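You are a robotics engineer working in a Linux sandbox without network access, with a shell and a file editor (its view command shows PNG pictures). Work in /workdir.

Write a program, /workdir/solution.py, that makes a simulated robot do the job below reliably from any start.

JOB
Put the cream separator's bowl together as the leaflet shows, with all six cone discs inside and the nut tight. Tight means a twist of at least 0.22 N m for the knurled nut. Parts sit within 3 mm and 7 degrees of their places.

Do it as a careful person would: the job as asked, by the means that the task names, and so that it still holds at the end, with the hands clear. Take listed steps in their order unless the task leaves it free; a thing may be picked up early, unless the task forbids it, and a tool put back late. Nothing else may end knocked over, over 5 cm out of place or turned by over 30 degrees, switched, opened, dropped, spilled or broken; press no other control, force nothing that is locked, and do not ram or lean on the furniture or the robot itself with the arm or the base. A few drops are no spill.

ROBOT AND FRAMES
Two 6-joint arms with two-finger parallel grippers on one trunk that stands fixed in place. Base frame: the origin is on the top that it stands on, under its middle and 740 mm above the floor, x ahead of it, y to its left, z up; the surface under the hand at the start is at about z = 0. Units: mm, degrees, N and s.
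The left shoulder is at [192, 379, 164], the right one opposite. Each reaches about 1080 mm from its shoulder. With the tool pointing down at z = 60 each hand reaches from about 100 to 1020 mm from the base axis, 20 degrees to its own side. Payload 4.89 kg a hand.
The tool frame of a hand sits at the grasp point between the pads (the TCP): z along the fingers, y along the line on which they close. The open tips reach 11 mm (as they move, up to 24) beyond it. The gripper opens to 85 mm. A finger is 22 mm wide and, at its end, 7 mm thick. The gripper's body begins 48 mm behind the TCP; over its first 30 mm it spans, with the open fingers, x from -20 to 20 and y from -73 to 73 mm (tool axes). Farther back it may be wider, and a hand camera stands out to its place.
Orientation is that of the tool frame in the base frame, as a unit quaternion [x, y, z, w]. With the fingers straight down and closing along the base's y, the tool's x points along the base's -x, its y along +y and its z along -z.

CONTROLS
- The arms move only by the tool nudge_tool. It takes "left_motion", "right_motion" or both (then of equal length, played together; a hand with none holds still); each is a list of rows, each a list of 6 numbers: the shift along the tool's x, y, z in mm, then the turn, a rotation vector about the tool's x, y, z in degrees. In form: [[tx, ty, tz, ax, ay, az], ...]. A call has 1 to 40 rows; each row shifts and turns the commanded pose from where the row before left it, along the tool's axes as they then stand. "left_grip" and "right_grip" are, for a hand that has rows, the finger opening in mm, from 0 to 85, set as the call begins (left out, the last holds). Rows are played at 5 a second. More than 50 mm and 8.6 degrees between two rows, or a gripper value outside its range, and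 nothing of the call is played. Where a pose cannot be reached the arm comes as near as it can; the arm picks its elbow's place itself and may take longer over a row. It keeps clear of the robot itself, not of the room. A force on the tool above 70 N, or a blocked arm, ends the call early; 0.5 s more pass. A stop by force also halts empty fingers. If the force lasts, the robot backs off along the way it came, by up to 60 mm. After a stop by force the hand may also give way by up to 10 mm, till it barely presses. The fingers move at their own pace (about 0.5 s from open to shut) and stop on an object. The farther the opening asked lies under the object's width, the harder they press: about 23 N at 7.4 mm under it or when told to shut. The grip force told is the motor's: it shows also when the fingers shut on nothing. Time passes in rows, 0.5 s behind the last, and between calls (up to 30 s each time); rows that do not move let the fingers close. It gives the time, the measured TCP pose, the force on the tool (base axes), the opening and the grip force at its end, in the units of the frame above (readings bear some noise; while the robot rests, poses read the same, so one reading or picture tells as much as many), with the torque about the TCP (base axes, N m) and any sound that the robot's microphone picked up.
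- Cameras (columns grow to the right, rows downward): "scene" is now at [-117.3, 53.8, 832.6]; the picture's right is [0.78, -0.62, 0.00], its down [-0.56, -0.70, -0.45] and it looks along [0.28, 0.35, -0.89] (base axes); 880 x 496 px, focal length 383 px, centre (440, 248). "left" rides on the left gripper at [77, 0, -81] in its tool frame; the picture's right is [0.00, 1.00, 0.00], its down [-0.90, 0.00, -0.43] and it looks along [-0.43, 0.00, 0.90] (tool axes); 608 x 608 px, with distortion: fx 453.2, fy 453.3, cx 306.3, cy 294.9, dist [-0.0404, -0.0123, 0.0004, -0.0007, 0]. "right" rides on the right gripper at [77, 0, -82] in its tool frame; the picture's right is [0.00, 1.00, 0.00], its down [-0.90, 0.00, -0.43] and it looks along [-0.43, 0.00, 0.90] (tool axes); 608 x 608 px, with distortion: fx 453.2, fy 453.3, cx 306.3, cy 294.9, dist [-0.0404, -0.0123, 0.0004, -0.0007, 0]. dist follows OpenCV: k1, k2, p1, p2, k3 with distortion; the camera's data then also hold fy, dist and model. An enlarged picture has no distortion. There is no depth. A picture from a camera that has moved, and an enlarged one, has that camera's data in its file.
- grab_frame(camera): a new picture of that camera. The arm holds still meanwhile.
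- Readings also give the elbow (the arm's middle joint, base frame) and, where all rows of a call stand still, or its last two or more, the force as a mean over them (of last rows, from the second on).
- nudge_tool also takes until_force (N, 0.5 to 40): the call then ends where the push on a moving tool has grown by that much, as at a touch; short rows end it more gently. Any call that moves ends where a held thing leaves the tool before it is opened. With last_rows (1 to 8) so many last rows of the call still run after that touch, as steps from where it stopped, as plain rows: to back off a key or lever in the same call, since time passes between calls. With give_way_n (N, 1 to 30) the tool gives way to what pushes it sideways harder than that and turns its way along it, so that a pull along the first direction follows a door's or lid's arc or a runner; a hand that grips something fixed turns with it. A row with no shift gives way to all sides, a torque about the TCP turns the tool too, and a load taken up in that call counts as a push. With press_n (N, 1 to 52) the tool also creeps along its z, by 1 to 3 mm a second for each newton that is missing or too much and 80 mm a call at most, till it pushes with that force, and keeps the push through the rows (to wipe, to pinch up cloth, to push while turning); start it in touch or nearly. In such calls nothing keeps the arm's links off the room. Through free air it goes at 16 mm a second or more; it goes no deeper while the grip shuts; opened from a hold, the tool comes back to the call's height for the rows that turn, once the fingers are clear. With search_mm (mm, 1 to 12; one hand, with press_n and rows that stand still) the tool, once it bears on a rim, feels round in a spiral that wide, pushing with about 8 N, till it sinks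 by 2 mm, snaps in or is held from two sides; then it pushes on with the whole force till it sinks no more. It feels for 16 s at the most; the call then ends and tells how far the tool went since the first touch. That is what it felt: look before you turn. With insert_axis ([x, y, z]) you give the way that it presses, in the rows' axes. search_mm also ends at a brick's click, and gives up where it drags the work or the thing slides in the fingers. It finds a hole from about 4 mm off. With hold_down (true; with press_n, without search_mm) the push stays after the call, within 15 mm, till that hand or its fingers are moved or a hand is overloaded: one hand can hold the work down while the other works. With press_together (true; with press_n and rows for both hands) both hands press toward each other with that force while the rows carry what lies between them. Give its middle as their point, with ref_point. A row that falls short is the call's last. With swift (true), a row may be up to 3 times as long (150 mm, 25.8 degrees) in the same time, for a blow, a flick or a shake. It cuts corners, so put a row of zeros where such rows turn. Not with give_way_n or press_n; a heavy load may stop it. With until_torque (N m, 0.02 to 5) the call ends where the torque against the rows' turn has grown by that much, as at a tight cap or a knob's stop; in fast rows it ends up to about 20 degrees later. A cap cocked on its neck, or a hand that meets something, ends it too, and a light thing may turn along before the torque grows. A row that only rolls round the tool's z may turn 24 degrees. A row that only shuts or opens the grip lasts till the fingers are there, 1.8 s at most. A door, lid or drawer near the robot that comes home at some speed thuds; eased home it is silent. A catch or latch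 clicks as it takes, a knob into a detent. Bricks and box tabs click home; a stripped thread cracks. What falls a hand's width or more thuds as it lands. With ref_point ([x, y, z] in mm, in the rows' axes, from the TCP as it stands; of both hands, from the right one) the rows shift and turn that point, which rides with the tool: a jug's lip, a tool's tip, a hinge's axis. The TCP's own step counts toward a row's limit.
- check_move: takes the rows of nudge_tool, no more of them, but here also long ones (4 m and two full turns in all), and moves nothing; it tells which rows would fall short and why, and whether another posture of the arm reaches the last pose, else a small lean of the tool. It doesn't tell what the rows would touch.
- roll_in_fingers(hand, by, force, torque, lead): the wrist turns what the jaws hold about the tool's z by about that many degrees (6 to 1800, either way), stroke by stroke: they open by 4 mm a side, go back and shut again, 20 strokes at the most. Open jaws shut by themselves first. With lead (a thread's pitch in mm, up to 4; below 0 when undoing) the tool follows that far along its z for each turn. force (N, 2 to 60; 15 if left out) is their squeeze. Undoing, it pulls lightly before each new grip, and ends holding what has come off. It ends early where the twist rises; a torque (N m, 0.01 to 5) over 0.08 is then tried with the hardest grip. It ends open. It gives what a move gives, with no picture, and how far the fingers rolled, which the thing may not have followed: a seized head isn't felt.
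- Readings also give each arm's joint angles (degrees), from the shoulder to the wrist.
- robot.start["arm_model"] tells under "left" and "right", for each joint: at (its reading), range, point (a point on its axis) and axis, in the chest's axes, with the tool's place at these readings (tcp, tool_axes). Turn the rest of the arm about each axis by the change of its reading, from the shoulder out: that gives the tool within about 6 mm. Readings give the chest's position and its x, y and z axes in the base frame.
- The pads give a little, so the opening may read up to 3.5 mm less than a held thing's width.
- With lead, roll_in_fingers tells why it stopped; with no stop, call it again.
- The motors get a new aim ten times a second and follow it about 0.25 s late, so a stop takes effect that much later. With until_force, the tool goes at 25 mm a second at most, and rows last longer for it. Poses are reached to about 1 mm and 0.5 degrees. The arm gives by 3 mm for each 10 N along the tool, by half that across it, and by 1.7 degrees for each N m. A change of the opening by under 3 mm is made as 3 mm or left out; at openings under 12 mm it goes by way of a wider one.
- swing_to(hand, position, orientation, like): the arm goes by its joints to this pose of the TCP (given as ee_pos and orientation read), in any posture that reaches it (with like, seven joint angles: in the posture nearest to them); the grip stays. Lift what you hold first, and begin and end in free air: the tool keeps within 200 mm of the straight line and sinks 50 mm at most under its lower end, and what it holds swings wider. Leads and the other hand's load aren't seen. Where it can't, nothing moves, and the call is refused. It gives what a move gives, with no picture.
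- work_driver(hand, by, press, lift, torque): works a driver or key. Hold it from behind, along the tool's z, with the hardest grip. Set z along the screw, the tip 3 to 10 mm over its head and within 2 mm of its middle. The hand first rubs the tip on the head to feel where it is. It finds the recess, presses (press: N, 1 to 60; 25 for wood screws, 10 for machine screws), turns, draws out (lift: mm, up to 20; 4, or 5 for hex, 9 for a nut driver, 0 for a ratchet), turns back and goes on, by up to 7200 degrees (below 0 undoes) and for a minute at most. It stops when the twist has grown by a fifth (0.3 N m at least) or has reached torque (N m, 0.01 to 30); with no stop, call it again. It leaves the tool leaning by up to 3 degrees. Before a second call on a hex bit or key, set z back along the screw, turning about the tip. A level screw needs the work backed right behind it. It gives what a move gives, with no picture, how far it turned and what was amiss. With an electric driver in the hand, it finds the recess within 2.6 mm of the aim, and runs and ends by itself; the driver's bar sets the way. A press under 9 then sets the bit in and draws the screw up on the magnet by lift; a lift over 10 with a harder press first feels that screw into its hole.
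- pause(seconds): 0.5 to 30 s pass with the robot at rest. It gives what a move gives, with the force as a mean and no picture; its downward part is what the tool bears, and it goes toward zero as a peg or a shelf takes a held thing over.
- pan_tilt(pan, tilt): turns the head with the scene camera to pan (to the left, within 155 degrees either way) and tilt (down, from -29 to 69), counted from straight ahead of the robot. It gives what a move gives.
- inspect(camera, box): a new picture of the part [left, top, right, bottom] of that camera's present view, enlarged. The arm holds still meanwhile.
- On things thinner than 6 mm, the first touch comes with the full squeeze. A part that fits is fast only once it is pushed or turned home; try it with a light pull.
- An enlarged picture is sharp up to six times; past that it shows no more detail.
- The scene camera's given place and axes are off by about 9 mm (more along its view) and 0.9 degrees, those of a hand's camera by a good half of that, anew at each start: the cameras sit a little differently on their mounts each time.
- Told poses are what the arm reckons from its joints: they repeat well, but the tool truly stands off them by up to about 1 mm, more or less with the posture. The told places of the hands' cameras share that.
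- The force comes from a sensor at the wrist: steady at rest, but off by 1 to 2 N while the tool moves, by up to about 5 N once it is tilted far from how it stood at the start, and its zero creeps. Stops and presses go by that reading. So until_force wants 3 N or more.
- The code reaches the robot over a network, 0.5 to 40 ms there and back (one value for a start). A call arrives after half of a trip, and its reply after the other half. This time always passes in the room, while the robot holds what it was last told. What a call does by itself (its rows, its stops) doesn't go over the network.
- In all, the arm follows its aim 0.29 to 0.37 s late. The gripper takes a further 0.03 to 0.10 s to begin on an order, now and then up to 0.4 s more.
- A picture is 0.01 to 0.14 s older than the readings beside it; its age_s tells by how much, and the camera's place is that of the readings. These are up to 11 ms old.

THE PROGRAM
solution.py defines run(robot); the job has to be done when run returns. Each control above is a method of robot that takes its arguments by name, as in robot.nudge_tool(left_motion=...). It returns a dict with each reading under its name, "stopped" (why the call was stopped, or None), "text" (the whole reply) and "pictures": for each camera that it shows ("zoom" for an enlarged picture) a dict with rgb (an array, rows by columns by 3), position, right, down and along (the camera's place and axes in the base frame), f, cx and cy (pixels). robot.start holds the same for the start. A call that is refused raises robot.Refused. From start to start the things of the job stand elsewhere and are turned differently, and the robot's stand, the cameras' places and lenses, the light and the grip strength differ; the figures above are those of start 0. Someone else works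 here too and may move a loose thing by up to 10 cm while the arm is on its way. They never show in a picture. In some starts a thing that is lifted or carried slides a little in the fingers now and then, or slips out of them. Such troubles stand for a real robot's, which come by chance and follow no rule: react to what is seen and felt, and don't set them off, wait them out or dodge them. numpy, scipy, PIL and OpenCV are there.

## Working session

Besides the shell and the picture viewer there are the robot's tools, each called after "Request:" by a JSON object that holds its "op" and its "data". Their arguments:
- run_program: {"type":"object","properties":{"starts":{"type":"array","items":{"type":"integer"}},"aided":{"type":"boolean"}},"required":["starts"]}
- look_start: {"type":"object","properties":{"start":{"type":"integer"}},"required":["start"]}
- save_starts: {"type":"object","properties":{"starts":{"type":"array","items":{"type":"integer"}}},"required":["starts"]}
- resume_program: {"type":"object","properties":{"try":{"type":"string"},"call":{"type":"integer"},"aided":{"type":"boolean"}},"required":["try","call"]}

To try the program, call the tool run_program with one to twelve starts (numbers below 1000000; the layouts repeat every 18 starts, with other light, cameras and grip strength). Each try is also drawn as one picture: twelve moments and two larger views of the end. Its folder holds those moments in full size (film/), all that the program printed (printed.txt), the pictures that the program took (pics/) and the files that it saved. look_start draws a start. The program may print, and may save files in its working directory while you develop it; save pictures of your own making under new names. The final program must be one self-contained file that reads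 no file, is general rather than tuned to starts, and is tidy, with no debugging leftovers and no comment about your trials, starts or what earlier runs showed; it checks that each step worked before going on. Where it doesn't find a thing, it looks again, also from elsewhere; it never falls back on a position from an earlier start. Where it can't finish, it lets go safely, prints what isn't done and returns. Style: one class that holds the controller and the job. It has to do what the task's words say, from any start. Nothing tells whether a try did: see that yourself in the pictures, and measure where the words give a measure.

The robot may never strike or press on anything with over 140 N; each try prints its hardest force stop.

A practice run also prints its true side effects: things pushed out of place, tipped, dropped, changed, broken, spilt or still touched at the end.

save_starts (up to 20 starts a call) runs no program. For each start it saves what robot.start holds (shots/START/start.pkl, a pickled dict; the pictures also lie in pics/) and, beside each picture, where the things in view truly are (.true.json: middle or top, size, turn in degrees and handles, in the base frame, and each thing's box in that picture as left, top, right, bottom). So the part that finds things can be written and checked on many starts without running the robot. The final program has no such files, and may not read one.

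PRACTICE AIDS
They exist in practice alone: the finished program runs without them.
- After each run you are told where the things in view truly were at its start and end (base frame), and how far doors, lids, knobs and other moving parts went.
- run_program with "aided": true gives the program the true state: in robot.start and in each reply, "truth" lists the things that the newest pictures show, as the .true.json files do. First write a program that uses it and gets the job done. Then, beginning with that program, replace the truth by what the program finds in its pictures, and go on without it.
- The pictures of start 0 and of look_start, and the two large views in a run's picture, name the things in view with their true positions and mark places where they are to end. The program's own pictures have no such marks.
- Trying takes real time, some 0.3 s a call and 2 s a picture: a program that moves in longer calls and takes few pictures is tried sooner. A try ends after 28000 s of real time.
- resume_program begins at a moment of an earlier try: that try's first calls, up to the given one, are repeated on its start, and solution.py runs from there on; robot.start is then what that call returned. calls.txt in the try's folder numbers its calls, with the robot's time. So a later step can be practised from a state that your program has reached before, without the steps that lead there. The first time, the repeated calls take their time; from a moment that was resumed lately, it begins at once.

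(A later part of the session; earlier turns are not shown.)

```bash
cd /workdir && sed -n 298,630p src/p4_job.py
```

```text
    def look_at(self, hand, pose, turns=range(0, 360, 30)):
        """A hand's view from right above a place, with the tool turned by whichever of the turns suits best."""
        place, yaw = pose[:3, 3], yaw_of(self.aim[hand]) + 180
        options = [[pointing_down(place, yaw + turn, tilt) @ frame(-max(190 - place[2], 135) * UP)]
                   for tilt in (0, -20) for turn in turns]
        ratings = self.rate(hand, options, self.on_hand(hand)) - np.repeat((0, 15), len(turns))
        if not np.isfinite(ratings.max()):
            raise RuntimeError(f'the {hand} hand has no room to look')
        self.travel(hand, *options[ratings.argmax()])
        return self.look(hand)

    def turn_head(self, pan, tilt):
        if not np.allclose(self.reading['head pan, tilt'], (pan, tilt), atol=1):
            self.call('pan_tilt', pan=pan, tilt=tilt)

    def survey(self):
        """Finds the bench's sides and the leaflet."""
        for pan, tilt in HEAD_POSES:
            self.turn_head(pan, tilt)
            self.head_views.append(make_view(self.call('grab_frame', camera='scene')['pictures']['scene']))
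        centres, radii = self.spheres(*HANDS)
        robot = np.vstack([centres, MAST[:-1, :3]]), np.r_[radii, MAST[:-1, 3]]
        self.sides = find_sides(self.head_views, *robot)
        self.leaflet = find_leaflet(self.head_views, *robot)[0]

    def all_of(self, part):
        return [thing for thing in self.things if thing.part is part]

    def forget(self, thing):
        self.things = [other for other in self.things if other is not thing]
        self.fixtures += stand_under(thing.part, thing.pose)

    @property
    def bowl(self):
        return next(iter(self.all_of(BOWLS[self.placed])), None)

    def count_placed(self, count):
        self.bowl.part, self.placed = BOWLS[count], count

    def expected(self, part):
        """How many of a part should stand on the bench."""
        parts = [BOWLS[self.placed]] + [part for part, _ in STEPS[self.placed:]]
        return sum(other is part for other in parts) - bool(self.load and self.load.part is part)

    def missing(self):
        return [part for part in (BOWLS[self.placed], *PARTS[1:]) if len(self.all_of(part)) < self.expected(part)]

    def hidden(self, eye, points, hands):
        """Which points the leaflet, the robot's body or these arms hide from an eye."""
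        rays = points[:, None] + (eye - points)[:, None] * np.linspace(0, 0.6, 30)[:, None]
        hidden = (gap_to_leaflet(rays, self.leaflet) < 0).any(axis=1)
        if hands:
            centres, radii = self.spheres(*hands)
            columns = [(x, y, top - 50, radius) for hand in HANDS for x, y, radius, top in COLUMN[hand]]
            body = np.vstack([MAST[:-4], columns, np.c_[centres, radii]])
            hidden |= behind_spheres(eye, points, body[:, :3], body[:, 3])
        return hidden

    def take_note(self, view):
        """Adds the parts that a picture shows to those known, keeping the best matches of each kind."""
        shapes = [part for part in (BOWLS[self.placed], *PARTS[1:]) if self.expected(part)]
        seen = [thing for thing in detect(view, shapes)
                if thing.score > SURE and gap_to_leaflet(thing.pose[:3, 3], self.leaflet) > 12
                and not self.hidden(view.pose[:3, 3], thing.pose[None, :3, 3], ())[0]]
        candidates, self.things = sorted(self.things + seen, key=lambda thing: -thing.score), []
        for thing in candidates:
            free = all(apart(thing.pose, other.pose) > 0.75 * (thing.part.radius + other.part.radius)
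                       for other in self.things)
            if free and len(self.all_of(thing.part)) < self.expected(thing.part):
                self.things.append(thing)

    def search(self):
        """Looks with the head, and then with the hands, until every part is accounted for."""
        cells = grid(np.arange(-150, 760, 25), np.arange(-520, 720, 25), [25])
        cells = cells[self.on_bench(cells, -150) & (gap_to_leaflet(cells, self.leaflet) > 0)]
        cells = cells[gap_to_cylinders(cells, MAST_FOOT + COLUMN['left'] + COLUMN['right']) > 0]
        unseen = {'head': np.ones(len(cells)), 'hand': np.ones(len(cells))}
        looks = {'head': 0, 'hand': 0}
        while self.missing():
            if looks['hand'] > 8:
                raise RuntimeError(f'the {self.missing()[0].name} is nowhere to be seen')
            places = [thing.pose[:3, 3] for thing in self.things] or [(250, 0, 0)]
            middle = np.mean(places, axis=0) if self.lost_at is None else self.lost_at[:3, 3] * [1, 1, 0]
            likely = np.exp(-np.linalg.norm(cells - middle, axis=1) / (220 if self.lost_at is None else 60))
            likely *= gap_to_cylinders(cells - 25 * UP, [c for t in self.things for c in cylinders_round(t.part, t.pose)]) > 8
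            gain, head, box, shown = self.best_tile(cells, likely * unseen['head'])
            if gain > 0.12 * likely @ unseen['hand'] and looks['head'] < 9 + 3 * looks['hand']:
                self.turn_head(*head)
                view, eye = make_view(self.call('inspect', camera='scene', box=box)['pictures']['zoom']), 'head'
            else:
                (view, shown), eye = self.look_from_elsewhere(cells, likely * unseen['hand']), 'hand'
            looks[eye] += 1
            unseen['head'][shown] *= 0.01
            unseen['hand'][shown] *= 0.03
            self.take_note(view)
        self.lost_at = None

    def best_tile(self, cells, weights):
        """The part of the head's view that shows the most weight: gain, head pose, box and the cells shown."""
        tiles = []
        for head, view in zip(HEAD_POSES, self.head_views):
            clear = ~self.hidden(view.pose[:3, 3], cells, HANDS)
            corners = grid(*(np.linspace(0, room, 1 + int(room / 20)).round() for room in view.size - TILE))
            within = project(view, cells) - corners[:, None]
            shown = np.all((within > 26) & (within < TILE - 26), axis=2) & clear
            best = (shown @ weights).argmax()
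            box = np.r_[corners[best], corners[best] + TILE].astype(int).tolist()
            tiles.append((shown[best] @ weights, head, box, shown[best]))
        return max(tiles, key=lambda tile: tile[0])

    def look_from_elsewhere(self, cells, weights):
        """Takes a hand's camera to where it sees the most weight, and gives its view and the cells shown.
        While the tall spindle's place is unknown, the arm whose shoulder may sweep over it stays still."""
        hands = sorted(HANDS, key=lambda hand: weights @ (np.linalg.norm(cells - SHOULDER[hand], axis=1) < 300))
        options = []
        for hand in hands if self.bowl else hands[:1]:
            stations = self.clear_stations(hand)
            stations[:, 5] = self.random.uniform(-160, 160, len(stations))
            stations = stations[self.gaps(hand, stations, self.on_hand(hand)).min(axis=1) > 0]
            if not self.bowl:
                stations = stations[self.room_from(hand, stations, self.spheres(OTHER[hand])) > 40]
            for joints, tool in zip(stations, linkage(hand, stations).tool):
                camera = tool @ CAMERA_MOUNT
                x, y, depth = apply(inverse(camera), cells).T
                shown = (abs(x) < 0.5 * depth) & (y > -0.5 * depth) & (y < 0.25 * depth) & (depth < 520)
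                shown[shown] = ~self.hidden(camera[:3, 3], cells[shown], [OTHER[hand]])
                way = np.linalg.norm((joints - self.joints(hand)) * JOINT_LEVER)
                options.append((shown @ weights / (1500 + way), hand, tool, shown))
        _, hand, tool, shown = max(options, key=lambda option: option[0])
        self.travel(hand, tool)
        return self.look(hand), shown

    def locate(self, hand, view, thing):
        """Corrects a thing's pose from a hand's view of it, and forgets it if it isn't there. It is taken to stand
        level unless a calibrated camera clearly shows otherwise."""
        part, others = thing.part, [other for other in self.things if other is not thing]
        guesses = [found.pose for found in detect(view, [part])[:12] if apart(found.pose, thing.pose) < 130
                   and all(apart(found.pose, other.pose) > 40 for other in others)]
        for guess in guesses[:3] + [thing.pose]:
            free = fit(view, part, guess, (3, 3, 6, 10, 10), pivot=part.height / 2 * UP)[0]
            sink = min(free[2, 3] - np.array(part.rests), key=abs)
            ray = free[:3, 3] - view.pose[:3, 3]
            level = fit(view, part, upright(free[:3, 3] - sink * ray / ray[2], yaw_of(free)), (1, 1, 0, 0, 0))[0]
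            free_score, level_score = likeness(view, part, free), likeness(view, part, level)
            if max(free_score, level_score) > SURE:
                askew = (lean_of(free) > 4 or abs(sink) > 3) and free_score > level_score + 0.1
                thing.pose, thing.score = free if askew and hand in self.mounts else level, 2.0
                return
        self.forget(thing)
        self.lost_at = thing.pose
        raise RuntimeError(f'the {part.name} is no longer where it was seen')

    def best_tour(self, hand, things):
        """The one of these things that a hand can best look at from three sides, and its poses for that."""
        stances = ((-90, 170, 57), (-90, 260, 0), (0, 260, 57), (0, 170, 0), (90, 170, 57), (90, 260, 0))
        targets = [(thing, yaw) for thing in things for yaw in range(0, 360, 30)]
        options = [[pointing_down(thing.pose[:3, 3] + ahead * heading(yaw + turn) + height * UP, yaw + turn)
                    for turn, height, ahead in stances] for thing, yaw in targets]
        ratings = self.rate(hand, options, self.on_hand(hand))
        if not np.isfinite(ratings.max()):
            raise RuntimeError(f'the {hand} hand has no room to calibrate its camera')
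        return targets[ratings.argmax()][0], options[ratings.argmax()]

    def calibrate(self, hand):
        """Finds how a hand's camera really sits, from six views of one part."""
        standing = [thing for thing in self.things if thing.pose[2, 3] < 1 and thing.part is not NUT]
        thing = self.best_tour(hand, standing)[0]
        self.locate(hand, self.look_at(hand, thing.pose), thing)
        tools = self.best_tour(hand, [thing])[1]
        views, poses = [], []
        for index, tool in enumerate(tools):
            self.travel(hand, tool, tools[index + 1:])
            views.append(self.look(hand))
            self.locate(hand, views[-1], thing)
            poses.append(thing.pose)
        mount = CAMERA_MOUNT
        for _ in range(2):
            sightings = []
            for index, view in enumerate(views):
                place = apply(view.tool @ mount @ inverse(view.pose), poses[index][:3, 3])
                view.pose = view.tool @ mount
                poses[index] = fit(view, thing.part, upright(place, yaw_of(poses[index])), (2, 2, 7, 0, 0))[0]
                sightings.append(apply(inverse(view.pose), poses[index][:3, 3]))
            mount, place, error = solve_mount([view.tool for view in views], np.array(sightings))
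        thing.pose = upright((*place[:2], 0), yaw_of(thing.pose))
        if error > 0.7:
            raise RuntimeError(f'the views of the {thing.part.name} do not agree')
        self.mounts[hand] = mount

    # ----- taking and setting down

    def best_grip(self, hand, thing):
        """A hand's best grip on a thing: its rating, and the tool's poses to look, over it, on it and lifted."""
        part, level = thing.part, upright(thing.pose[:3, 3], yaw_of(thing.pose))
        grips = [(yaw, tilt) for tilt in part.tilts for yaw in range(0, 360, 10)]
        grasps = np.array([thing.pose @ grip_on(part, yaw, tilt) for yaw, tilt in grips])
        if abs(level[2, 3] - part.rests[0]) > 3:
            grasps[:, 2, 3] += [max(level[2, 3] - 0.5 - lowest_tip(grasp, part.width), 0) for grasp in grasps]
        options = [[grasp @ frame(-max(100, (grasp[2, 3] - 150) / grasp[2, 2]) * UP),
                    raised(grasp, part.height - part.hold[2] + 35), grasp, raised(grasp, CARRY - level[2, 3])]
                   for grasp in grasps]
        ratings = self.rate(hand, options, hand_spheres(part.width + 14), level)
        ratings -= [(tilt < 0) * (100 - tilt) + (part is CARRIER) * abs(wrap(yaw - 30, 60)) for yaw, tilt in grips]
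        ratings += 3 * (part is RING) * (grasps[:, 2, 3] - grasps[:, 2, 3].max())
        return ratings.max(), options[ratings.argmax()]

    def way_to_take(self, hand, thing):
        rating, way = self.best_grip(hand, thing)
        if not np.isfinite(rating):
            raise RuntimeError(f'the {hand} hand cannot get at the {thing.part.name}')
        return way

    def way_onto(self, part, grip, site, foot):
        """The tool's poses that put a part, held by a grip, onto the spindle: to look, above it, and lowered as far
        as the palm clears the spindle and the fingers clear what lies under the part."""
        above = raised(site, CARRY) @ grip
        limits = [BOSS_LIMIT - above[2, 3]] if part is RING else [
            PALM_LIMIT + abs(tilt_of(above)) / 3 - above[2, 3], foot + 3 - lowest_tip(above, part.width)]
        lowered = raised(above, max(foot - CARRY, *limits))
        return [frame((STAND_OFF + tilt_of(above)) * unit(-above[:3, 0] * [1, 1, 0])) @ above, above, lowered]

    def access(self, hand, site):
        """The share of all sides from which a hand could put a disc on a bowl at this site."""
        options = [self.way_onto(DISC, grip_on(DISC, yaw, 0), site, 0) for yaw in range(0, 360, 20)]
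        return np.isfinite(self.rate(hand, options, hand_spheres(76), site)).mean()

    def serving_hands(self):
        return [hand for hand in HANDS if self.access(hand, self.bowl.pose) > 0.3]

    def hand_for(self, things, hands):
        """Of these hands and things, the pair that suits best, or None."""
        pairs = [(self.best_grip(hand, thing)[0] + 25 * (hand == self.hand) + 25 * (hand in self.mounts), hand, thing)
                 for hand in hands for thing in things]
        pairs = [pair for pair in pairs if np.isfinite(pair[0])]
        return max(pairs, key=lambda pair: pair[0])[1:] if pairs else None

    def take(self, hand, thing):
        """Picks a thing up."""
        part, self.hand = thing.part, hand
        self.grip[hand] = part.width + 14.0
        if hand not in self.mounts:
            self.calibrate(hand)
        look, over, grasp, lifted = self.way_to_take(hand, thing)
        for _ in range(3):
            self.travel(hand, look, [over, grasp, lifted])
            self.locate(hand, self.look(hand), thing)
            look, over, grasp, lifted = self.way_to_take(hand, thing)
            if apart(self.tool(hand), look) < 40:
                break
        self.travel(hand, look, [over, grasp, lifted], then=[over])
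        short = self.lower(hand, grasp)
        if short > 4.5:
            raise RuntimeError(f'the fingers met something {short:.0f} mm above their hold on the {part.name}')
        self.set_fingers(hand, 0)
        if abs(self.opening(hand) - part.width) > 4:
            raise RuntimeError(f'the fingers shut on {self.opening(hand):.0f} mm, not on the {part.name}')
        self.load = Record(part=part, pose=inverse(self.tool(hand)) @ thing.pose)
        self.forget(thing)
        self.move(hand, *[raised(self.aim[hand], rise) for rise in (5, 12, 22, 40)], lifted)

    def let_go(self, hand):
        """Opens the fingers just clear of the load and draws the hand up."""
        part, self.load = self.load.part, None
        self.set_fingers(hand, part.width + (6 if part is RING else 12))
        self.draw_up(hand)

    def draw_up(self, hand):
        rise = 190 - self.aim[hand][2, 3]
        if self.load and hand == self.hand:
            rise = max(rise, CARRY - (self.aim[hand] @ self.load.pose)[2, 3])
        self.move(hand, raised(self.aim[hand], max(rise, 0)))

    def free_sites(self, part, near):
        """Places on the bare bench with room for a part and the fingers, the nearest first."""
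        places = grid(np.arange(60, 460, 20), np.arange(-260, 460, 20), [0])
        room = np.minimum(gap_to_cylinders(places, self.cylinders()), gap_to_leaflet(places, self.leaflet) - 30)
        if self.lost_at is not None:
            room[np.linalg.norm(places - self.lost_at[:3, 3] * [1, 1, 0], axis=1) < 150] = 0
        places = places[self.on_bench(places, 110) & (room > part.radius + 20)]
        return [upright(place) for place in places[np.argsort(np.linalg.norm(places - near[:3, 3], axis=1))]]

    def put_down(self, hand, sites):
        """Stands the load on the first of the sites that the hand can get to."""
        part = self.load.part

        def way_down(site):
            lowered = [site @ upright((0, 0, 0), yaw) @ inverse(self.load.pose) for yaw in range(0, 360, 20)]
            options = [[raised(tool, CARRY), raised(tool, 50), tool] for tool in lowered]
            ratings = self.rate(hand, options, self.on_hand(hand), site)
            return options[ratings.argmax()] if np.isfinite(ratings.max()) else None

        for site in sites:
            way = way_down(site)
            if way:
                self.travel(hand, way[0], way[1:])
                with suppress(RuntimeError):
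                    self.measure_load(self.look(hand))
                way = way_down(site)
            if way:
                self.travel(hand, way[0], way[1:])
                if self.lower(hand, raised(way[-1], -4)) > 12:
                    raise RuntimeError(f'the {part.name} met something on its way down')
                pose = self.tool(hand) @ self.load.pose
                self.things.append(Record(part=part, pose=upright((*pose[:2, 3], 0), yaw_of(pose)), score=2.0))
                self.let_go(hand)
                return
        raise RuntimeError(f'there is no room to put the {part.name} down')

    def set_aside(self):
        """Puts the load down where it can be worked with: the bowl where both hands get to its spindle, and a part
        where a hand that gets to the spindle can take it well."""
        part, here = self.load.part, self.tool(self.hand)
        sites = self.free_sites(part, here)
        if part is BOWLS[self.placed]:
            def merit(site):
                return min(0.7, *(self.access(hand, site) for hand in HANDS)) - apart(site, here) / 800
            sites = sorted(sites[:160], key=merit, reverse=True)
        elif self.bowl:
            hands = self.serving_hands()
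            sites = chain((site for site in sites
                           if any(self.best_grip(hand, Record(part=part, pose=site))[0] > 10 for hand in hands)), sites)
        self.put_down(self.hand, sites)

    def bring_bowl_within_reach(self):
        """Moves the bowl if no hand gets to its spindle, or not the hand that some disc needs."""
        hands = self.serving_hands()
        if hands and all(self.hand_for([disc], hands) or not self.hand_for([disc], HANDS) for disc in self.all_of(DISC)):
            return
        choice = self.hand_for([self.bowl], HANDS)
        if choice and self.bowl_moves < 4:
            self.take(*choice)
            self.bowl_moves += 1
```

```bash
cd /workdir && cat src/p1_geo.py src/p2_vision.py
```

```text
"""Puts a cream separator's bowl together with two arms: ring, carrier, six discs, top disc, hood and nut.

The parts are found by fitting their edges to the pictures. Each one is measured again in the fingers, set on the
spindle under a force guard and checked in its seat. Moves are planned round the room with a model of both arms.
Units are mm, degrees and N; poses are 4x4 matrices in the base frame.
"""
from contextlib import suppress
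from itertools import chain
from types import SimpleNamespace as Record

import cv2
import numpy as np
from scipy.optimize import least_squares
from scipy.sparse.csgraph import dijkstra
from scipy.spatial.distance import cdist
from scipy.spatial.transform import Rotation

# ------------------------------------------------------------------------------------------------------ geometry

UP = np.array([0.0, 0.0, 1.0])


def frame(position=(0, 0, 0), turn=(0, 0, 0)):
    """A pose from a position and a rotation vector."""
    pose = np.eye(4)
    pose[:3, :3] = Rotation.from_rotvec(turn, degrees=True).as_matrix()
    pose[:3, 3] = position
    return pose


def upright(position, yaw=0.0):
    return frame(position, (0, 0, yaw))


def raised(pose, height):
    return frame(height * UP) @ pose


def apply(pose, points):
    return points @ pose[:3, :3].T + pose[:3, 3]


def inverse(pose):
    return np.linalg.inv(pose)


def turn_of(pose):
    return Rotation.from_matrix(pose[:3, :3]).as_rotvec(degrees=True)


def yaw_of(pose):
    return np.degrees(np.arctan2(pose[1, 0], pose[0, 0]))


def lean_of(pose):
    return np.degrees(np.arccos(np.clip(pose[2, 2], -1, 1)))


def apart(first, second):
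    """The level distance between two poses."""
    return np.linalg.norm(first[:2, 3] - second[:2, 3])


def heading(degrees):
    """Level unit vectors for these azimuths."""
    angle = np.radians(degrees)
    return np.stack([np.cos(angle), np.sin(angle), 0 * angle], axis=-1)


def unit(vectors):
    return vectors / (np.linalg.norm(vectors, axis=-1, keepdims=True) + 1e-12)


def wrap(angle, period=360.0):
    return (angle + period / 2) % period - period / 2


def grid(*axes):
    """Every combination of the values along the axes, one to a row."""
    return np.stack(np.meshgrid(*axes, indexing='ij'), axis=-1).reshape(-1, len(axes)).astype(float)


# ----------------------------------------------------------------------------------------------------- the parts

CELL = 0.25   # grain of the parts' cross sections


def turned_part(name, colour, section, rims, face, limbs=(), hexagons=(), tilts=(0, -15, -25), rests=(0,), **grip):
    """A part with its cross section (radius, height), of whose corners the rims show as circles and the limbs as
    outlines up to the next corner. Hexagons are (apothem, height); face is a circle that shows the colour."""
    solid = np.zeros((int(110 / CELL), int(45 / CELL)), np.uint8)
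    cv2.fillPoly(solid, [np.round(np.array(section) / CELL).astype(np.int32)], 1)
    radius, height = np.max(section, axis=0)
    bulk = [(np.nonzero(solid[int(low / CELL):])[1].max() * CELL, low + height / 4) for low in height * np.arange(4) / 4]
    return Record(name=name, colour=colour, face=face, hexagons=hexagons, radius=radius, height=height, bulk=bulk,
                  rims=[section[i] for i in rims], limbs=[(section[i], section[i + 1]) for i in limbs],
                  solid=cv2.erode(solid, np.ones((3, 3), np.uint8)), tilts=tilts, rests=rests, **grip)


# Handling: the part's point `hold` is taken by the pads' point `pad` (across the finger, back from its tip), where it
# is `width` thick, with the tool at one of the `tilts`. `rests` are the heights at which it may wait on the bench.
BASE = turned_part(
    'base', 'steel', [(0, 0), (43, 0), (43, 13.8), (33.5, 14), (33.5, 19), (31.3, 24), (5.8, 24), (5.8, 101.5),
                      (5, 103), (0, 103)], rims=[2, 3, 5, 8], limbs=[6], face=(20, 24),
    hold=(0, 0, 60), pad=(0, 12), width=12)
RING = turned_part(
    'sealing ring', 'red', [(34.1, 0), (42, 0), (42, 4.4), (41.4, 5), (34.1, 5)], rims=[0, 2, 4], face=(38, 5),
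    hold=(0, 38, 2.0), pad=(-7.8, 3.2), width=8, tilts=(45,), rests=(14, 0))
CARRIER = turned_part(
    'disc carrier', 'brass', [(6.5, 0), (29, 0), (29, 1.4), (14.8, 17), (9.4, 17), (9.4, 45), (7.8, 49), (6.5, 49)],
    rims=[2, 3, 7], limbs=[2], hexagons=[(7.8, 49), (9.5, 17)], face=(22, 9.2),
    hold=(0, 0, 34.5), pad=(0, 12), width=19)
DISC = turned_part(
    'cone disc', 'steel', [(28, 0), (31, 0), (31, 2), (16, 19.1), (9.9, 19.1), (9.9, 16), (15, 16)],
    rims=[2, 3], limbs=[2], hexagons=[(9.9, 19.1)], face=(23.5, 10.6),
    hold=(0, 0, 1), pad=(0, 4), width=62, rests=(27, 12, 0))
TOP_DISC = turned_part(
    'top disc', 'blue', [(28, 0), (31, 0), (31, 2), (16, 19.2), (15, 19.2), (15, 32.5), (14.5, 33), (11.7, 33),
                         (11.7, 16)], rims=[2, 5, 7], limbs=[2, 4], face=(23.5, 10.6),
    hold=(0, 0, 27), pad=(0, 6), width=30)
HOOD = turned_part(
    'hood', 'steel', [(35, 0), (42, 0), (42, 3.1), (37.8, 3.1), (37.8, 36), (20.4, 56), (20.4, 71), (19.5, 72),
                      (6.7, 72), (6.7, 67), (18, 56), (35, 35)], rims=[2, 4, 5, 6, 8], limbs=[3, 4, 5], face=(13, 72),
    hold=(0, 0, 64.5), pad=(0, 7.5), width=41)
NUT = turned_part(
    'nut', 'brass', [(6.3, 0), (17, 0.5), (17.3, 13.5), (16.4, 15), (6.3, 15)], rims=[1, 3, 4], face=(11, 15),
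    hold=(0, 0, 9), pad=(0, 6), width=34)
PARTS = (BASE, RING, CARRIER, DISC, TOP_DISC, HOOD, NUT)

# The leaflet's steps: each part with the height of its foot in the finished bowl.
STEPS = [(RING, 14.0), (CARRIER, 24.0), *((DISC, 26.0 + 3.8 * index) for index in range(6)), (TOP_DISC, 49.0),
         (HOOD, 19.0), (NUT, 91.0)]
LEAFLET = Record(half_width=210.0, half_depth=97.0, height=265.0)


def tip_reach(opening):
    """How far the fingertips stand out beyond the TCP at this opening."""
    return np.sqrt(57.0 ** 2 - (opening / 2 - 5) ** 2) - 32


def bowl_after(count):
    """The base with the parts of the first steps on it, as one part."""
    bowl = Record(**vars(BASE))
    for part, foot in STEPS[:count]:
        bowl.rims = bowl.rims + [(r, z + foot) for r, z in part.rims]
        bowl.limbs = bowl.limbs + [((r0, z0 + foot), (r1, z1 + foot)) for (r0, z0), (r1, z1) in part.limbs]
        bowl.bulk = bowl.bulk + [(r, top + foot) for r, top in part.bulk]
        bowl.solid = bowl.solid | np.roll(part.solid, round(foot / CELL), axis=0)
        bowl.hold = (0, 0, np.clip(foot + part.height + 14, bowl.hold[2], 100))
        if part is RING or part is HOOD:
            bowl.colour, bowl.face = part.colour, (part.face[0], part.face[1] + foot)
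    return bowl


BOWLS = [bowl_after(count) for count in range(len(STEPS) + 1)]


def guide_of(bowl, part):
    """The bowl with only the edges of what guides a part on: the carrier's hexagon for a disc, else the spindle."""
    if part is DISC:
        return Record(**{**vars(bowl), 'rims': [(6.5, 73)], 'limbs': [], 'hexagons': [(7.8, 73), (9.5, 69)]})
    return Record(**{**vars(bowl), 'rims': BASE.rims[-1:], 'limbs': BASE.limbs})


def cylinders_round(part, pose):
    """Standing cylinders (x, y, radius, top) that enclose a part."""
    return [(*pose[:2, 3], radius, pose[2, 3] + top) for radius, top in part.bulk]


def stand_under(part, pose):
    """Standing cylinders that enclose the board, and for a disc the peg, on which a part waits."""
    x, y, height = pose[:3, 3]
    if part.rests[0] == 0 or abs(height - part.rests[0]) > 3:
        return []
    return [(x, y, 62, 13), (x, y, 14, 47)] if part is DISC else [(x, y, 62, 13)]


def spheres_round(part, pose):
    """Spheres (x, y, z, radius) round the foot of a part."""
    centres = apply(pose, (part.radius - 6) * heading(np.arange(0, 360, 45)) + 8 * UP)
    return np.c_[centres, np.full(8, 12.0)]


def gap_to_leaflet(points, pose):
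    across, depth, height = np.moveaxis(abs(apply(inverse(pose), points)), -1, 0)
    slope = np.arctan2(LEAFLET.half_depth, LEAFLET.height)
    face = (depth - LEAFLET.half_depth) * np.cos(slope) + height * np.sin(slope)
    return np.max([across - LEAFLET.half_width, face, height - LEAFLET.height], axis=0)


# -------------------------------------------------------------------------------------------------------- vision

def make_view(picture, pose=None, tool=None, opening=None):
    """A picture with its camera's pose and, for a hand's camera, with that hand's pose and opening."""
    if pose is None:
        pose = np.eye(4)
        pose[:3] = np.c_[picture['right'], picture['down'], picture['along'], picture['position']]
    image = picture['rgb'].astype(np.float32)
    image *= 90 / max(np.median(image), 40)
    return Record(image=image, smooth=cv2.GaussianBlur(image, (0, 0), 0.8), size=np.array(image.shape[1::-1]),
                  pose=pose, f=picture['f'], centre=np.array([picture['cx'], picture['cy']]) - 0.5,
                  tool=tool, opening=opening, fields={})


def project(view, points):
    local = (points - view.pose[:3, 3]) @ view.pose[:3, :3]
    return local[..., :2] / np.maximum(local[..., 2:], 1e-3) * view.f + view.centre


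def pixels_per_mm(view, point):
    return view.f / max((point - view.pose[:3, 3]) @ view.pose[:3, 2], 1.0)


def in_picture(view, points, border=4):
    pixels = project(view, points)
    return np.all((pixels > border) & (pixels < view.size - 1 - border), axis=-1)


def pick(view, layer, points):
    """The values of a picture-sized layer where the points show."""
    pixels = np.rint(project(view, points).clip(0, view.size - 1)).astype(int)
    return layer[pixels[..., 1], pixels[..., 0]]


def behind_spheres(eye, points, centres, radii):
    """Which points the spheres hide from the eye."""
    along = unit(points - eye) @ (centres - eye).T
    crossed = ((centres - eye) ** 2).sum(axis=1) - along ** 2 < radii ** 2
    return (crossed & (along > 0) & (along < np.linalg.norm(points - eye, axis=1)[:, None])).any(axis=1)


def in_sight(view, points, solids):
    """Which points the camera sees past the solids (pairs of part and pose) and past its own fingers."""
    eye = view.pose[:3, 3]
    seen = in_picture(view, points)
    rays = points[:, None] + unit(eye - points)[:, None] * np.arange(1.0, 130, 0.8)[:, None]
    for part, pose in solids:
        local = apply(inverse(pose), rays)
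        column = (np.hypot(local[..., 0], local[..., 1]) / CELL + 0.5).astype(int)
        row = np.floor(local[..., 2] / CELL + 0.5).astype(int)
        rows, columns = part.solid.shape
        seen &= ~((row > 0) & part.solid[row.clip(0, rows - 1), column.clip(0, columns - 1)]).any(axis=1)
    if view.tool is not None:
        depths = np.minimum(np.arange(60.0, 150, 2), np.linalg.norm(points - eye, axis=1)[:, None])
        x, y, z = np.moveaxis(apply(inverse(view.tool), eye + unit(points - eye)[:, None] * depths[..., None]), -1, 0)
        out, back = abs(y) - view.opening / 2, tip_reach(view.opening) - z
        seen &= ~((abs(x) < 13) & (back > -2) & (out > -1) & (out < 10 + 0.6 * back)).any(axis=1)
    return seen


def outline(part, eye, spacing):
    """Points and tangents along a part's edges as seen from the eye, all in the part's own frame."""
    points, tangents = [], []
    for radius, height in part.rims:
        angles = np.linspace(0, 360, int(12 + 22 * np.sqrt(radius) / spacing), endpoint=False)
        points.append(radius * heading(angles) + height * UP)
        tangents.append(heading(angles + 90))
    for apothem, height in part.hexagons:
        angles, along = grid(np.arange(0, 360, 60), np.linspace(-0.45, 0.45, 2 + int(8 / spacing))).T
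        points.append(apothem * (heading(angles) + along[:, None] * heading(angles + 90)) + height * UP)
        tangents.append(heading(angles + 90))
    for (r0, z0), (r1, z1) in part.limbs:
        cosine = (r0 + (r1 - r0) / (z1 - z0) * (eye[2] - z0)) / (np.hypot(*eye[:2]) + 1e-9)
        if abs(cosine) < 0.9:
            for side in heading(np.degrees(np.arctan2(eye[1], eye[0]) + np.arccos(cosine) * np.array([-1, 1]))):
                low, high = r0 * side + z0 * UP, r1 * side + z1 * UP
                shares = np.linspace(0.15, 0.85, 2 + int((z1 - z0) / spacing / 3))[:, None]
                points.append(low + shares * (high - low))
                tangents.append(0 * shares + unit(high - low))
    return np.vstack(points), np.vstack(tangents)


def edges_in_sight(view, part, pose, others=(), spacing=1.5):
    """The visible edge points of a part, in its own frame, with their normals in the picture."""
    points, tangents = outline(part, apply(inverse(pose), view.pose[:3, 3]), spacing)
    seen = in_sight(view, apply(pose, points), [(part, pose), *others])
    points, tangents = points[seen], tangents[seen]
    along = unit(project(view, apply(pose, points + 0.1 * tangents)) - project(view, apply(pose, points)))
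    return points, along[:, ::-1] * [1, -1]


def edge_field(view, blur):
    """Per pixel, the direction of the colour edge as a doubled angle, of length near 1 where it is distinct."""
    blur = max(1, round(blur))
    if blur not in view.fields:
        image = cv2.GaussianBlur(view.image, (0, 0), max(0.6, blur / 3))
        gx, gy = cv2.Scharr(image, -1, 1, 0) / 32, cv2.Scharr(image, -1, 0, 1) / 32
        xx, yy, xy = (cv2.GaussianBlur(g.sum(axis=2), (0, 0), blur) for g in (gx * gx, gy * gy, gx * gy))
        view.fields[blur] = (xx - yy + 2j * xy) / (xx + yy + 6.0 / blur)
    return view.fields[blur]


def match(view, part, typical, poses, tolerance, others=()):
    """How well a part's edges, chosen for a typical pose, lie on edges of the picture at each of the poses."""
    points, normals = edges_in_sight(view, part, typical, others, spacing=max(1.5, 2 * tolerance))
    field = edge_field(view, tolerance * pixels_per_mm(view, typical[:3, 3]))
    found = pick(view, field, points @ poses[:, :3, :3].transpose(0, 2, 1) + poses[:, None, :3, 3])
    return (found * (normals[:, 0] - 1j * normals[:, 1]) ** 2).real.sum(axis=1) / max(len(points), 1)


def nearest_edges(view, pixels, normals, reach):
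    """For each pixel, the offset along its normal to the likeliest edge, and that edge's contrast."""
    offsets = np.arange(-np.ceil(reach) - 2, np.ceil(reach) + 2.1, 0.5)
    samples = (pixels[:, None] + normals[:, None] * offsets[:, None]).astype(np.float32)
    profile = cv2.remap(view.smooth, samples, None, cv2.INTER_LINEAR, borderMode=cv2.BORDER_REPLICATE)
    slope = np.linalg.norm(profile[:, 4:] - profile[:, :-4], axis=2) / 2
    before, here, after = slope[:, :-2], slope[:, 1:-1], slope[:, 2:]
    peaks = np.where((here >= before) & (here > after), here, 0)
    best = (np.sqrt(peaks.clip(0, 25)) * np.exp(-0.7 * (offsets[3:-3] / reach) ** 2)).argmax(axis=1)
    before, here, after, contrast = (values[np.arange(len(best)), best] for values in (before, here, after, peaks))
    shift = 0.25 * (before - after) / np.minimum(before - 2 * here + after, -1e-6)
    return offsets[3:-3][best] + shift.clip(-0.5, 0.5), contrast


def refine(view, part, pose, free, others=(), reaches=(2.0, 1.2, 0.7, 0.45, 0.45)):
    """Fits the free ones of a part's three shifts and three turns to the edges; gives its pose and the share met."""
    ways = np.eye(6)[list(free)]
    nudges = [frame(0.01 * way[:3], 0.01 * way[3:]) for way in ways]
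    for reach in reaches:
        if reach >= min(1.0, reaches[0]):
            points, normals = edges_in_sight(view, part, pose, others)
        if len(points) < 25:
            return pose, 0.0
        scale = pixels_per_mm(view, pose[:3, 3])
        pixels = project(view, apply(pose, points))
        offsets, contrast = nearest_edges(view, pixels, normals, max(1.5, reach * scale))
        slopes = np.stack([((project(view, apply(pose @ nudge, points)) - pixels) * normals).sum(axis=1) / 0.01
                           for nudge in nudges], axis=1)
        step = np.zeros(len(ways))
        for _ in range(4):
            weights = contrast / (contrast + 4) / (1 + ((offsets - slopes @ step) / max(0.6, 0.4 * reach * scale)) ** 2)
            step = np.linalg.solve(slopes.T * weights @ slopes + 0.02 * scale ** 2 * np.eye(len(ways)),
                                   slopes.T * weights @ offsets)
        pose = pose @ frame(step @ ways[:, :3], step @ ways[:, 3:])
    met = (abs(offsets - slopes @ step) < max(0.7, 0.25 * scale)) & (contrast > 2.0)
    return pose, float(met.mean())


def fit(view, part, guess, spread, others=(), pivot=(0, 0, 0)):
    """The part's best pose within spread (three shifts, two turns about the pivot) of a guess, and its support."""
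    free = list(np.flatnonzero(spread))
    draws = np.random.default_rng(0).uniform(-1, 1, (3000, 5)) * spread
    draws[0] = 0
    changes = np.tile(np.eye(4), (len(draws), 1, 1))
    changes[:, :3, :3] = Rotation.from_rotvec(np.c_[draws[:, 3:], np.zeros(len(draws))], degrees=True).as_matrix()
    changes[:, :3, 3] = draws[:, :3] + pivot - changes[:, :3, :3] @ np.array(pivot, float)
    poses = guess @ changes
    scores = match(view, part, guess, poses, 1.2, others)
    fits = [refine(view, part, pose, free, others) for pose in (guess, *poses[np.argsort(-scores)[:2]])]
    pose, support = max(fits, key=lambda result: result[1])
    if part.hexagons:
        spun = [pose @ upright((0, 0, 0), yaw) for yaw in range(-30, 30, 3)]
        pose = max(spun, key=lambda trial: match(view, part, trial, trial[None], 0.3, others)[0])
        pose, support = refine(view, part, pose, free + [5], others, reaches=(0.8, 0.5, 0.4, 0.4))
    return pose, support


def colour_of(view, part, pose):
    """The name of the colour that a part's face would have at this pose."""
    points = apply(pose, part.face[0] * heading(np.arange(0, 360, 15)) + part.face[1] * UP)
    seen = points[in_sight(view, points, [(part, pose)])]
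    red, green, blue = np.median(pick(view, view.smooth, seen), axis=0) if len(seen) else np.zeros(3)
    if blue > 1.35 * red:
        return 'blue'
    if red > 1.9 * green:
        return 'red'
    return 'brass' if red > 1.6 * blue else 'steel'


def likeness(view, part, pose, others=()):
    return match(view, part, pose, pose[None], 0.6, others)[0]


def detect(view, parts):
    """The parts that may stand upright in a picture, best first, as records of part, pose and score."""
    eye, found = view.pose[:3, 3], []
    for part in parts:
        extent = np.vstack([part.radius * heading(np.arange(0, 360, 45)), part.height * UP])
        for height in part.rests:
            reach = (eye[2] - height) / max(-view.pose[2, 2], 0.3)
            step = max(2.0, 3.0 * view.f / reach)
            columns, rows = np.arange(0, view.size[0], step), np.arange(0, view.size[1], step)
            rays = np.c_[(grid(columns, rows) - view.centre) / view.f, np.ones(len(columns) * len(rows))]
            rays = rays @ view.pose[:3, :3].T
            poses = np.tile(np.eye(4), (len(rays), 1, 1))
            poses[:, :3, 3] = eye + rays * (height - eye[2]) / np.minimum(rays[:, 2:], -0.3)
            typical = poses[len(columns) // 2 * len(rows) + len(rows) // 2]
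            scores = match(view, part, typical, poses, 2.0).reshape(len(columns), len(rows))
            peaks = np.flatnonzero((scores == cv2.dilate(scores, np.ones((11, 11)))) & (scores > 0.35))
            for pose in poses[peaks[np.argsort(-scores.flat[peaks])[:10]]]:
                if in_picture(view, apply(pose, extent)).all() and colour_of(view, part, pose) == part.colour:
                    pose = refine(view, part, pose, (0, 1), reaches=(3.0, 2.0, 1.0, 0.7))[0]
                    doubt = 0.0 if height == part.rests[0] else 0.06
                    found.append(Record(part=part, pose=pose, score=likeness(view, part, pose) - doubt))
    return sorted(found, key=lambda thing: -thing.score)
```

```bash
cd /workdir && cat src/p2b_room.py debug.py build.sh allfake.sh; nproc
```

```text
def bench_masks(view, cells, centres, radii):
    """Which ground cells show bare bench top and which show something else; those behind the spheres are neither."""
    shown = in_picture(view, cells)
    shown[shown] = ~behind_spheres(view.pose[:3, 3], cells[shown], centres, radii)
    colours = pick(view, view.smooth, cells)
    bench = np.median(colours[shown & (cells[:, 0] > 0) & (np.linalg.norm(cells, axis=1) < 330)], axis=0)
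    ratio = np.log((colours + 5) / (bench + 5))
    bare = (abs(ratio.mean(axis=1)) < 0.45) & (np.ptp(ratio, axis=1) < 0.2)
    return shown & bare, shown & ~bare


def find_sides(views, centres, radii):
    """The bench's four sides, from wide pictures: each one's outward normal, its offset and whether it is a wall."""
    step = 8.0
    axis = np.arange(-900, 1400, step)
    cells = grid(axis, axis, [0])
    bare, other = np.any([bench_masks(view, cells, centres, radii) for view in views], axis=0).reshape(2, len(axis), -1)
    top = cv2.morphologyEx(bare.astype(np.uint8), cv2.MORPH_OPEN, np.ones((7, 7), np.uint8))
    labels = cv2.connectedComponents(top)[1].ravel()
    top = (labels == np.bincount(labels[(labels > 0) & (np.linalg.norm(cells, axis=1) < 400)]).argmax())
    rim = cells[top & (cv2.dilate((other & ~bare).astype(np.uint8), np.ones((3, 3), np.uint8)).ravel() > 0)]

    def straightness(azimuth):
        return sum((np.histogram(rim @ normal, np.arange(-2000, 2000, 12.0))[0] ** 2.0).sum()
                   for normal in heading(azimuth + np.array([0, 90])))

    sides = []
    for normal in heading(max(np.arange(0, 90, 0.5), key=straightness) + np.arange(0, 360, 90)):
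        offsets = np.arange(*np.percentile(cells[top] @ normal, [90, 100]), 4.0)
        counts = (abs(rim @ normal - offsets[:, None]) < 10).sum(axis=1)
        offset, robot = offsets[counts.argmax()] + step / 2, max(normal @ place for place in SHOULDER.values())
        sides.append(Record(normal=normal, offset=max(offset, robot + 70),
                            wall=counts.max() >= 30 and offset > robot + 165))
    return sides


def find_leaflet(views, centres, radii):
    """The pose of the standing leaflet, a bright sheet with bare bench along its foot, and how well it fits."""
    across, rise = grid(np.linspace(-0.93, 0.93, 9), [0.06, 0.25, 0.5, 0.75, 0.94]).T
    beside, low = grid([-1.08, 1.08], [0.03, 0.12, 0.22, 0.32]).T
    across, rise = np.r_[across, beside, np.linspace(-0.95, 0.95, 10)], np.r_[rise, low, np.full(10, -0.05)]
    marks = np.c_[across * LEAFLET.half_width, (rise - 1) * LEAFLET.half_depth, rise * LEAFLET.height]
    paper = (abs(across) < 1) & (rise > 0)
    layers = []
    for view in views:
        rays = np.c_[(grid(*map(np.arange, view.size)) - view.centre) / view.f, np.ones(view.size.prod())]
        hidden = behind_spheres(np.zeros(3), 5000 * rays[::4], apply(inverse(view.pose), centres), radii).repeat(4)
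        brightness = np.log(cv2.medianBlur(view.smooth.min(axis=2), 5) + 5)
        bench = np.median(pick(view, brightness, grid(np.arange(80, 400, 20), np.arange(-100, 250, 20), [0])))
        layers.append((2 * (brightness - bench - 0.6)).clip(-1, 1) * ~hidden.reshape(view.size).T)

    def scores(trials):
        facing = heading(trials[:, 2])[:, None]
        points = marks[:, :1] * facing + marks[:, 1:2] * np.cross(UP, facing) + marks[:, 2:] * UP
        points[..., :2] += trials[:, None, :2]
        values = np.mean([pick(view, layer, points) * in_picture(view, points) for view, layer in zip(views, layers)], 0)
        return (values[:, paper].mean(axis=1) - values[:, ~paper].mean(axis=1)) / 2

    trials = grid(np.arange(0, 900, 16), np.arange(-500, 700, 16), np.arange(-30, 31, 5))
    trials[:, 2] += np.degrees(np.arctan2(trials[:, 1], trials[:, 0]))
    trials = np.vstack([trials - [0, 0, turn] for turn in (90, 150)])
    best = trials[np.concatenate([scores(some) for some in np.array_split(trials, 20)]).argmax()]
    trials = best + grid(np.arange(-20, 21, 4), np.arange(-20, 21, 4), np.arange(-6, 7))
    values = scores(trials)
    x, y, yaw = trials[values > values.max() - 0.01].mean(axis=0)
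    return upright((x, y, 0), yaw), values.max()




# ======================================================================= development wrapper (aided runs only)
import time as _time, traceback as _tb
np.set_printoptions(precision=1,suppress=True,linewidth=200)
_TN={'separator bowl base':'base','bowl hood':'hood','knurled nut':'nut'}
_log=open('log.txt','w')
def log(*a): print(*a,file=_log,flush=True)
class Dbg(BowlAssembler):
    n=0;truth=[];npic=0
    def call(s,control,**a):
        t0=_time.time();r=super().call(control,**a);s.n+=1;dt=_time.time()-t0
        if control in('inspect','grab_frame'): s.truth=r.get('truth') or [];s.npic+=1;log(f"  #{s.n} pic{s.npic} ({dt:.0f}) {a['camera']} {a.get('box') if a['camera']=='scene' else ''}")
        elif control=='nudge_tool':
            h='left' if 'left_motion' in a else 'right'
            log(f"  #{s.n} t{r['time_s']} ({dt:.0f}) {h[0]} rows{len(a[h+'_motion'])}",{k:v for k,v in a.items() if 'motion' not in k and 'grip' not in k} or '',r[h+'_ee_pos'],s.joints(h).round(),'F',r[h+'_force'],'Tz',r[h+'_wrist_torque'][2],'w',r[h+'_gripper_width'],r[h+'_grip_force'],(r['stopped'] or '').replace('stopped in ','').replace('the force on the tool changed by as much as was asked','TOUCH').split('; the commanded')[0][:130],[l[:150] for l in r['text'].split('\n') if not l.startswith(('left','right','chest','head','time_s','stopped','truth'))] or '')
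        else: log(f"  #{s.n}",control,a if control!='swing_to' else np.array(a['like']).round(),r['stopped'])
        return r
    def cmp(s,tag,part,pose):
        ts=[t for t in s.truth if _TN.get(t['name'],t['name'])==part.name]
        c=apply(pose,part.height/2*UP)
        if not ts: log(tag,part.name,pose[:3,3],'no truth');return
        t=min(ts,key=lambda t:np.linalg.norm(c-t['centre']))
        log(tag,part.name,pose[:3,3],f"lean {lean_of(pose):.1f} yaw {yaw_of(pose):.1f} | err",c-t['centre'],'tilt',t['tilt'],f"dyaw {wrap(yaw_of(pose)-t['yaw'],60):.1f}" if part.hexagons and part.name!='base' else '')
    def take_note(s,v):
        super().take_note(v);log('NOTE',' '.join(f'{t.part.name.split()[0][:4]}({t.pose[0,3]:.0f},{t.pose[1,3]:.0f},{t.pose[2,3]:.0f}){t.score:.2f}' for t in s.things),'missing',[p.name for p in s.missing()])
    def locate(s,h,v,t): super().locate(h,v,t);s.cmp('LOCATE',t.part,t.pose)
    def measure_load(s,v):
        old=s.load.pose;super().measure_load(v);d=inverse(old)@s.load.pose;s.cmp(f'LOAD moved {d[:3,3]} {turn_of(d)}',s.load.part,v.tool@s.load.pose)
    def measure_bowl(s,v):
        super().measure_bowl(v);s.cmp('BOWL',s.bowl.part,s.bowl.pose)
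        for t in s.truth:
            if t['name']=='disc carrier' and 2<=s.done<8: log('   carrier dyaw',round(wrap(yaw_of(s.bowl.pose)-t['yaw'],60),1))
    def calibrate(s,h):
        log('CALIBRATE',h);super().calibrate(h);d=inverse(CAMERA_MOUNT)@s.mounts[h];log('MOUNT',d[:3,3],turn_of(d).round(2).tolist())
    def take(s,h,t): log('TAKE',h,t.part.name,t.pose[:3,3]);super().take(h,t)
    def plan(s,h,g,shun_other):
        t0=_time.time();p=super().plan(h,g,shun_other)
        if p is None or len(p)>2 or shun_other: log('PLAN',h,shun_other,None if p is None else p.round().astype(int).tolist(),'%.1fs'%(_time.time()-t0))
        return p
    def find_last_part(s,h,part,foot):
        try:
            r=super().find_last_part(h,part,foot);s.cmp(f'SEAT {r[1]} want {foot:.1f}',part,r[0]);return r
        finally: log('ONBOWL',[(t['name'][:9],t['foot_top_z'][0],t['tilt']) for t in s.truth if s.bowl and np.hypot(*(np.array(t['centre'][:2])-s.bowl.pose[:2,3]))<30])
    def do_step(s,*a):
        log(f'STEP {s.done+1} {a[0].name} call {s.n}')
        try: super().do_step(*a)
        except RuntimeError as e: log('TROUBLE',e,'| truth',[(t['name'][:9],t['centre'],t['tilt']) for t in s.truth]);print(f'[call {s.n}]',end=' ');raise
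_fit=fit
def fit(view,part,*a,**k):
    p,sup=_fit(view,part,*a,**k);log(f'      fit {part.name} {p[:3,3]} lean {lean_of(p):.1f} sup {sup:.2f} like {likeness(view,part,p,a[2] if len(a)>2 else ()):.2f}');return p,sup
_sm=solve_mount
def solve_mount(*a):
    r=_sm(*a);log('   solve err %.2f'%r[2],r[1]);return r
def run(robot):
    t0=_time.time();d=Dbg(robot)
    try: d.run()
    except Exception: _tb.print_exc(file=_log);print(_tb.format_exc()[-600:])
    print(f"calls {d.n} pics {d.npic} sim {d.reading['time_s']} real {_time.time()-t0:.0f} cpu {_time.process_time():.0f}");_log.close()
#!/bin/bash
# build.sh final -> solution.py is the finished program ; build.sh debug -> solution.py wraps it for aided runs
cd /workdir; cat src/p1_geo.py src/p2_vision.py src/p2b_room.py src/p3_arm.py src/p4_job.py > bowl.py
if [ "$1" = final ]; then cp bowl.py solution.py; else cat bowl.py debug.py > solution.py; fi
python3 -m py_compile solution.py
#!/bin/bash
cd /workdir; (for s in "$@"; do python3 fake.py $s 0 1 2 3 4 5 6 7 8; done > /tmp/f0.txt 2>&1 & for s in "$@"; do python3 fake.py $s 9 10 11 12 13 14 15 16 17; done > /tmp/f1.txt 2>&1; wait); cat /tmp/f0.txt /tmp/f1.txt | grep -v "^The bowl is\|^Not done" | uniq -c | sed 's/^ *//; s/cone/c/g' | cut -c1-260
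2
```

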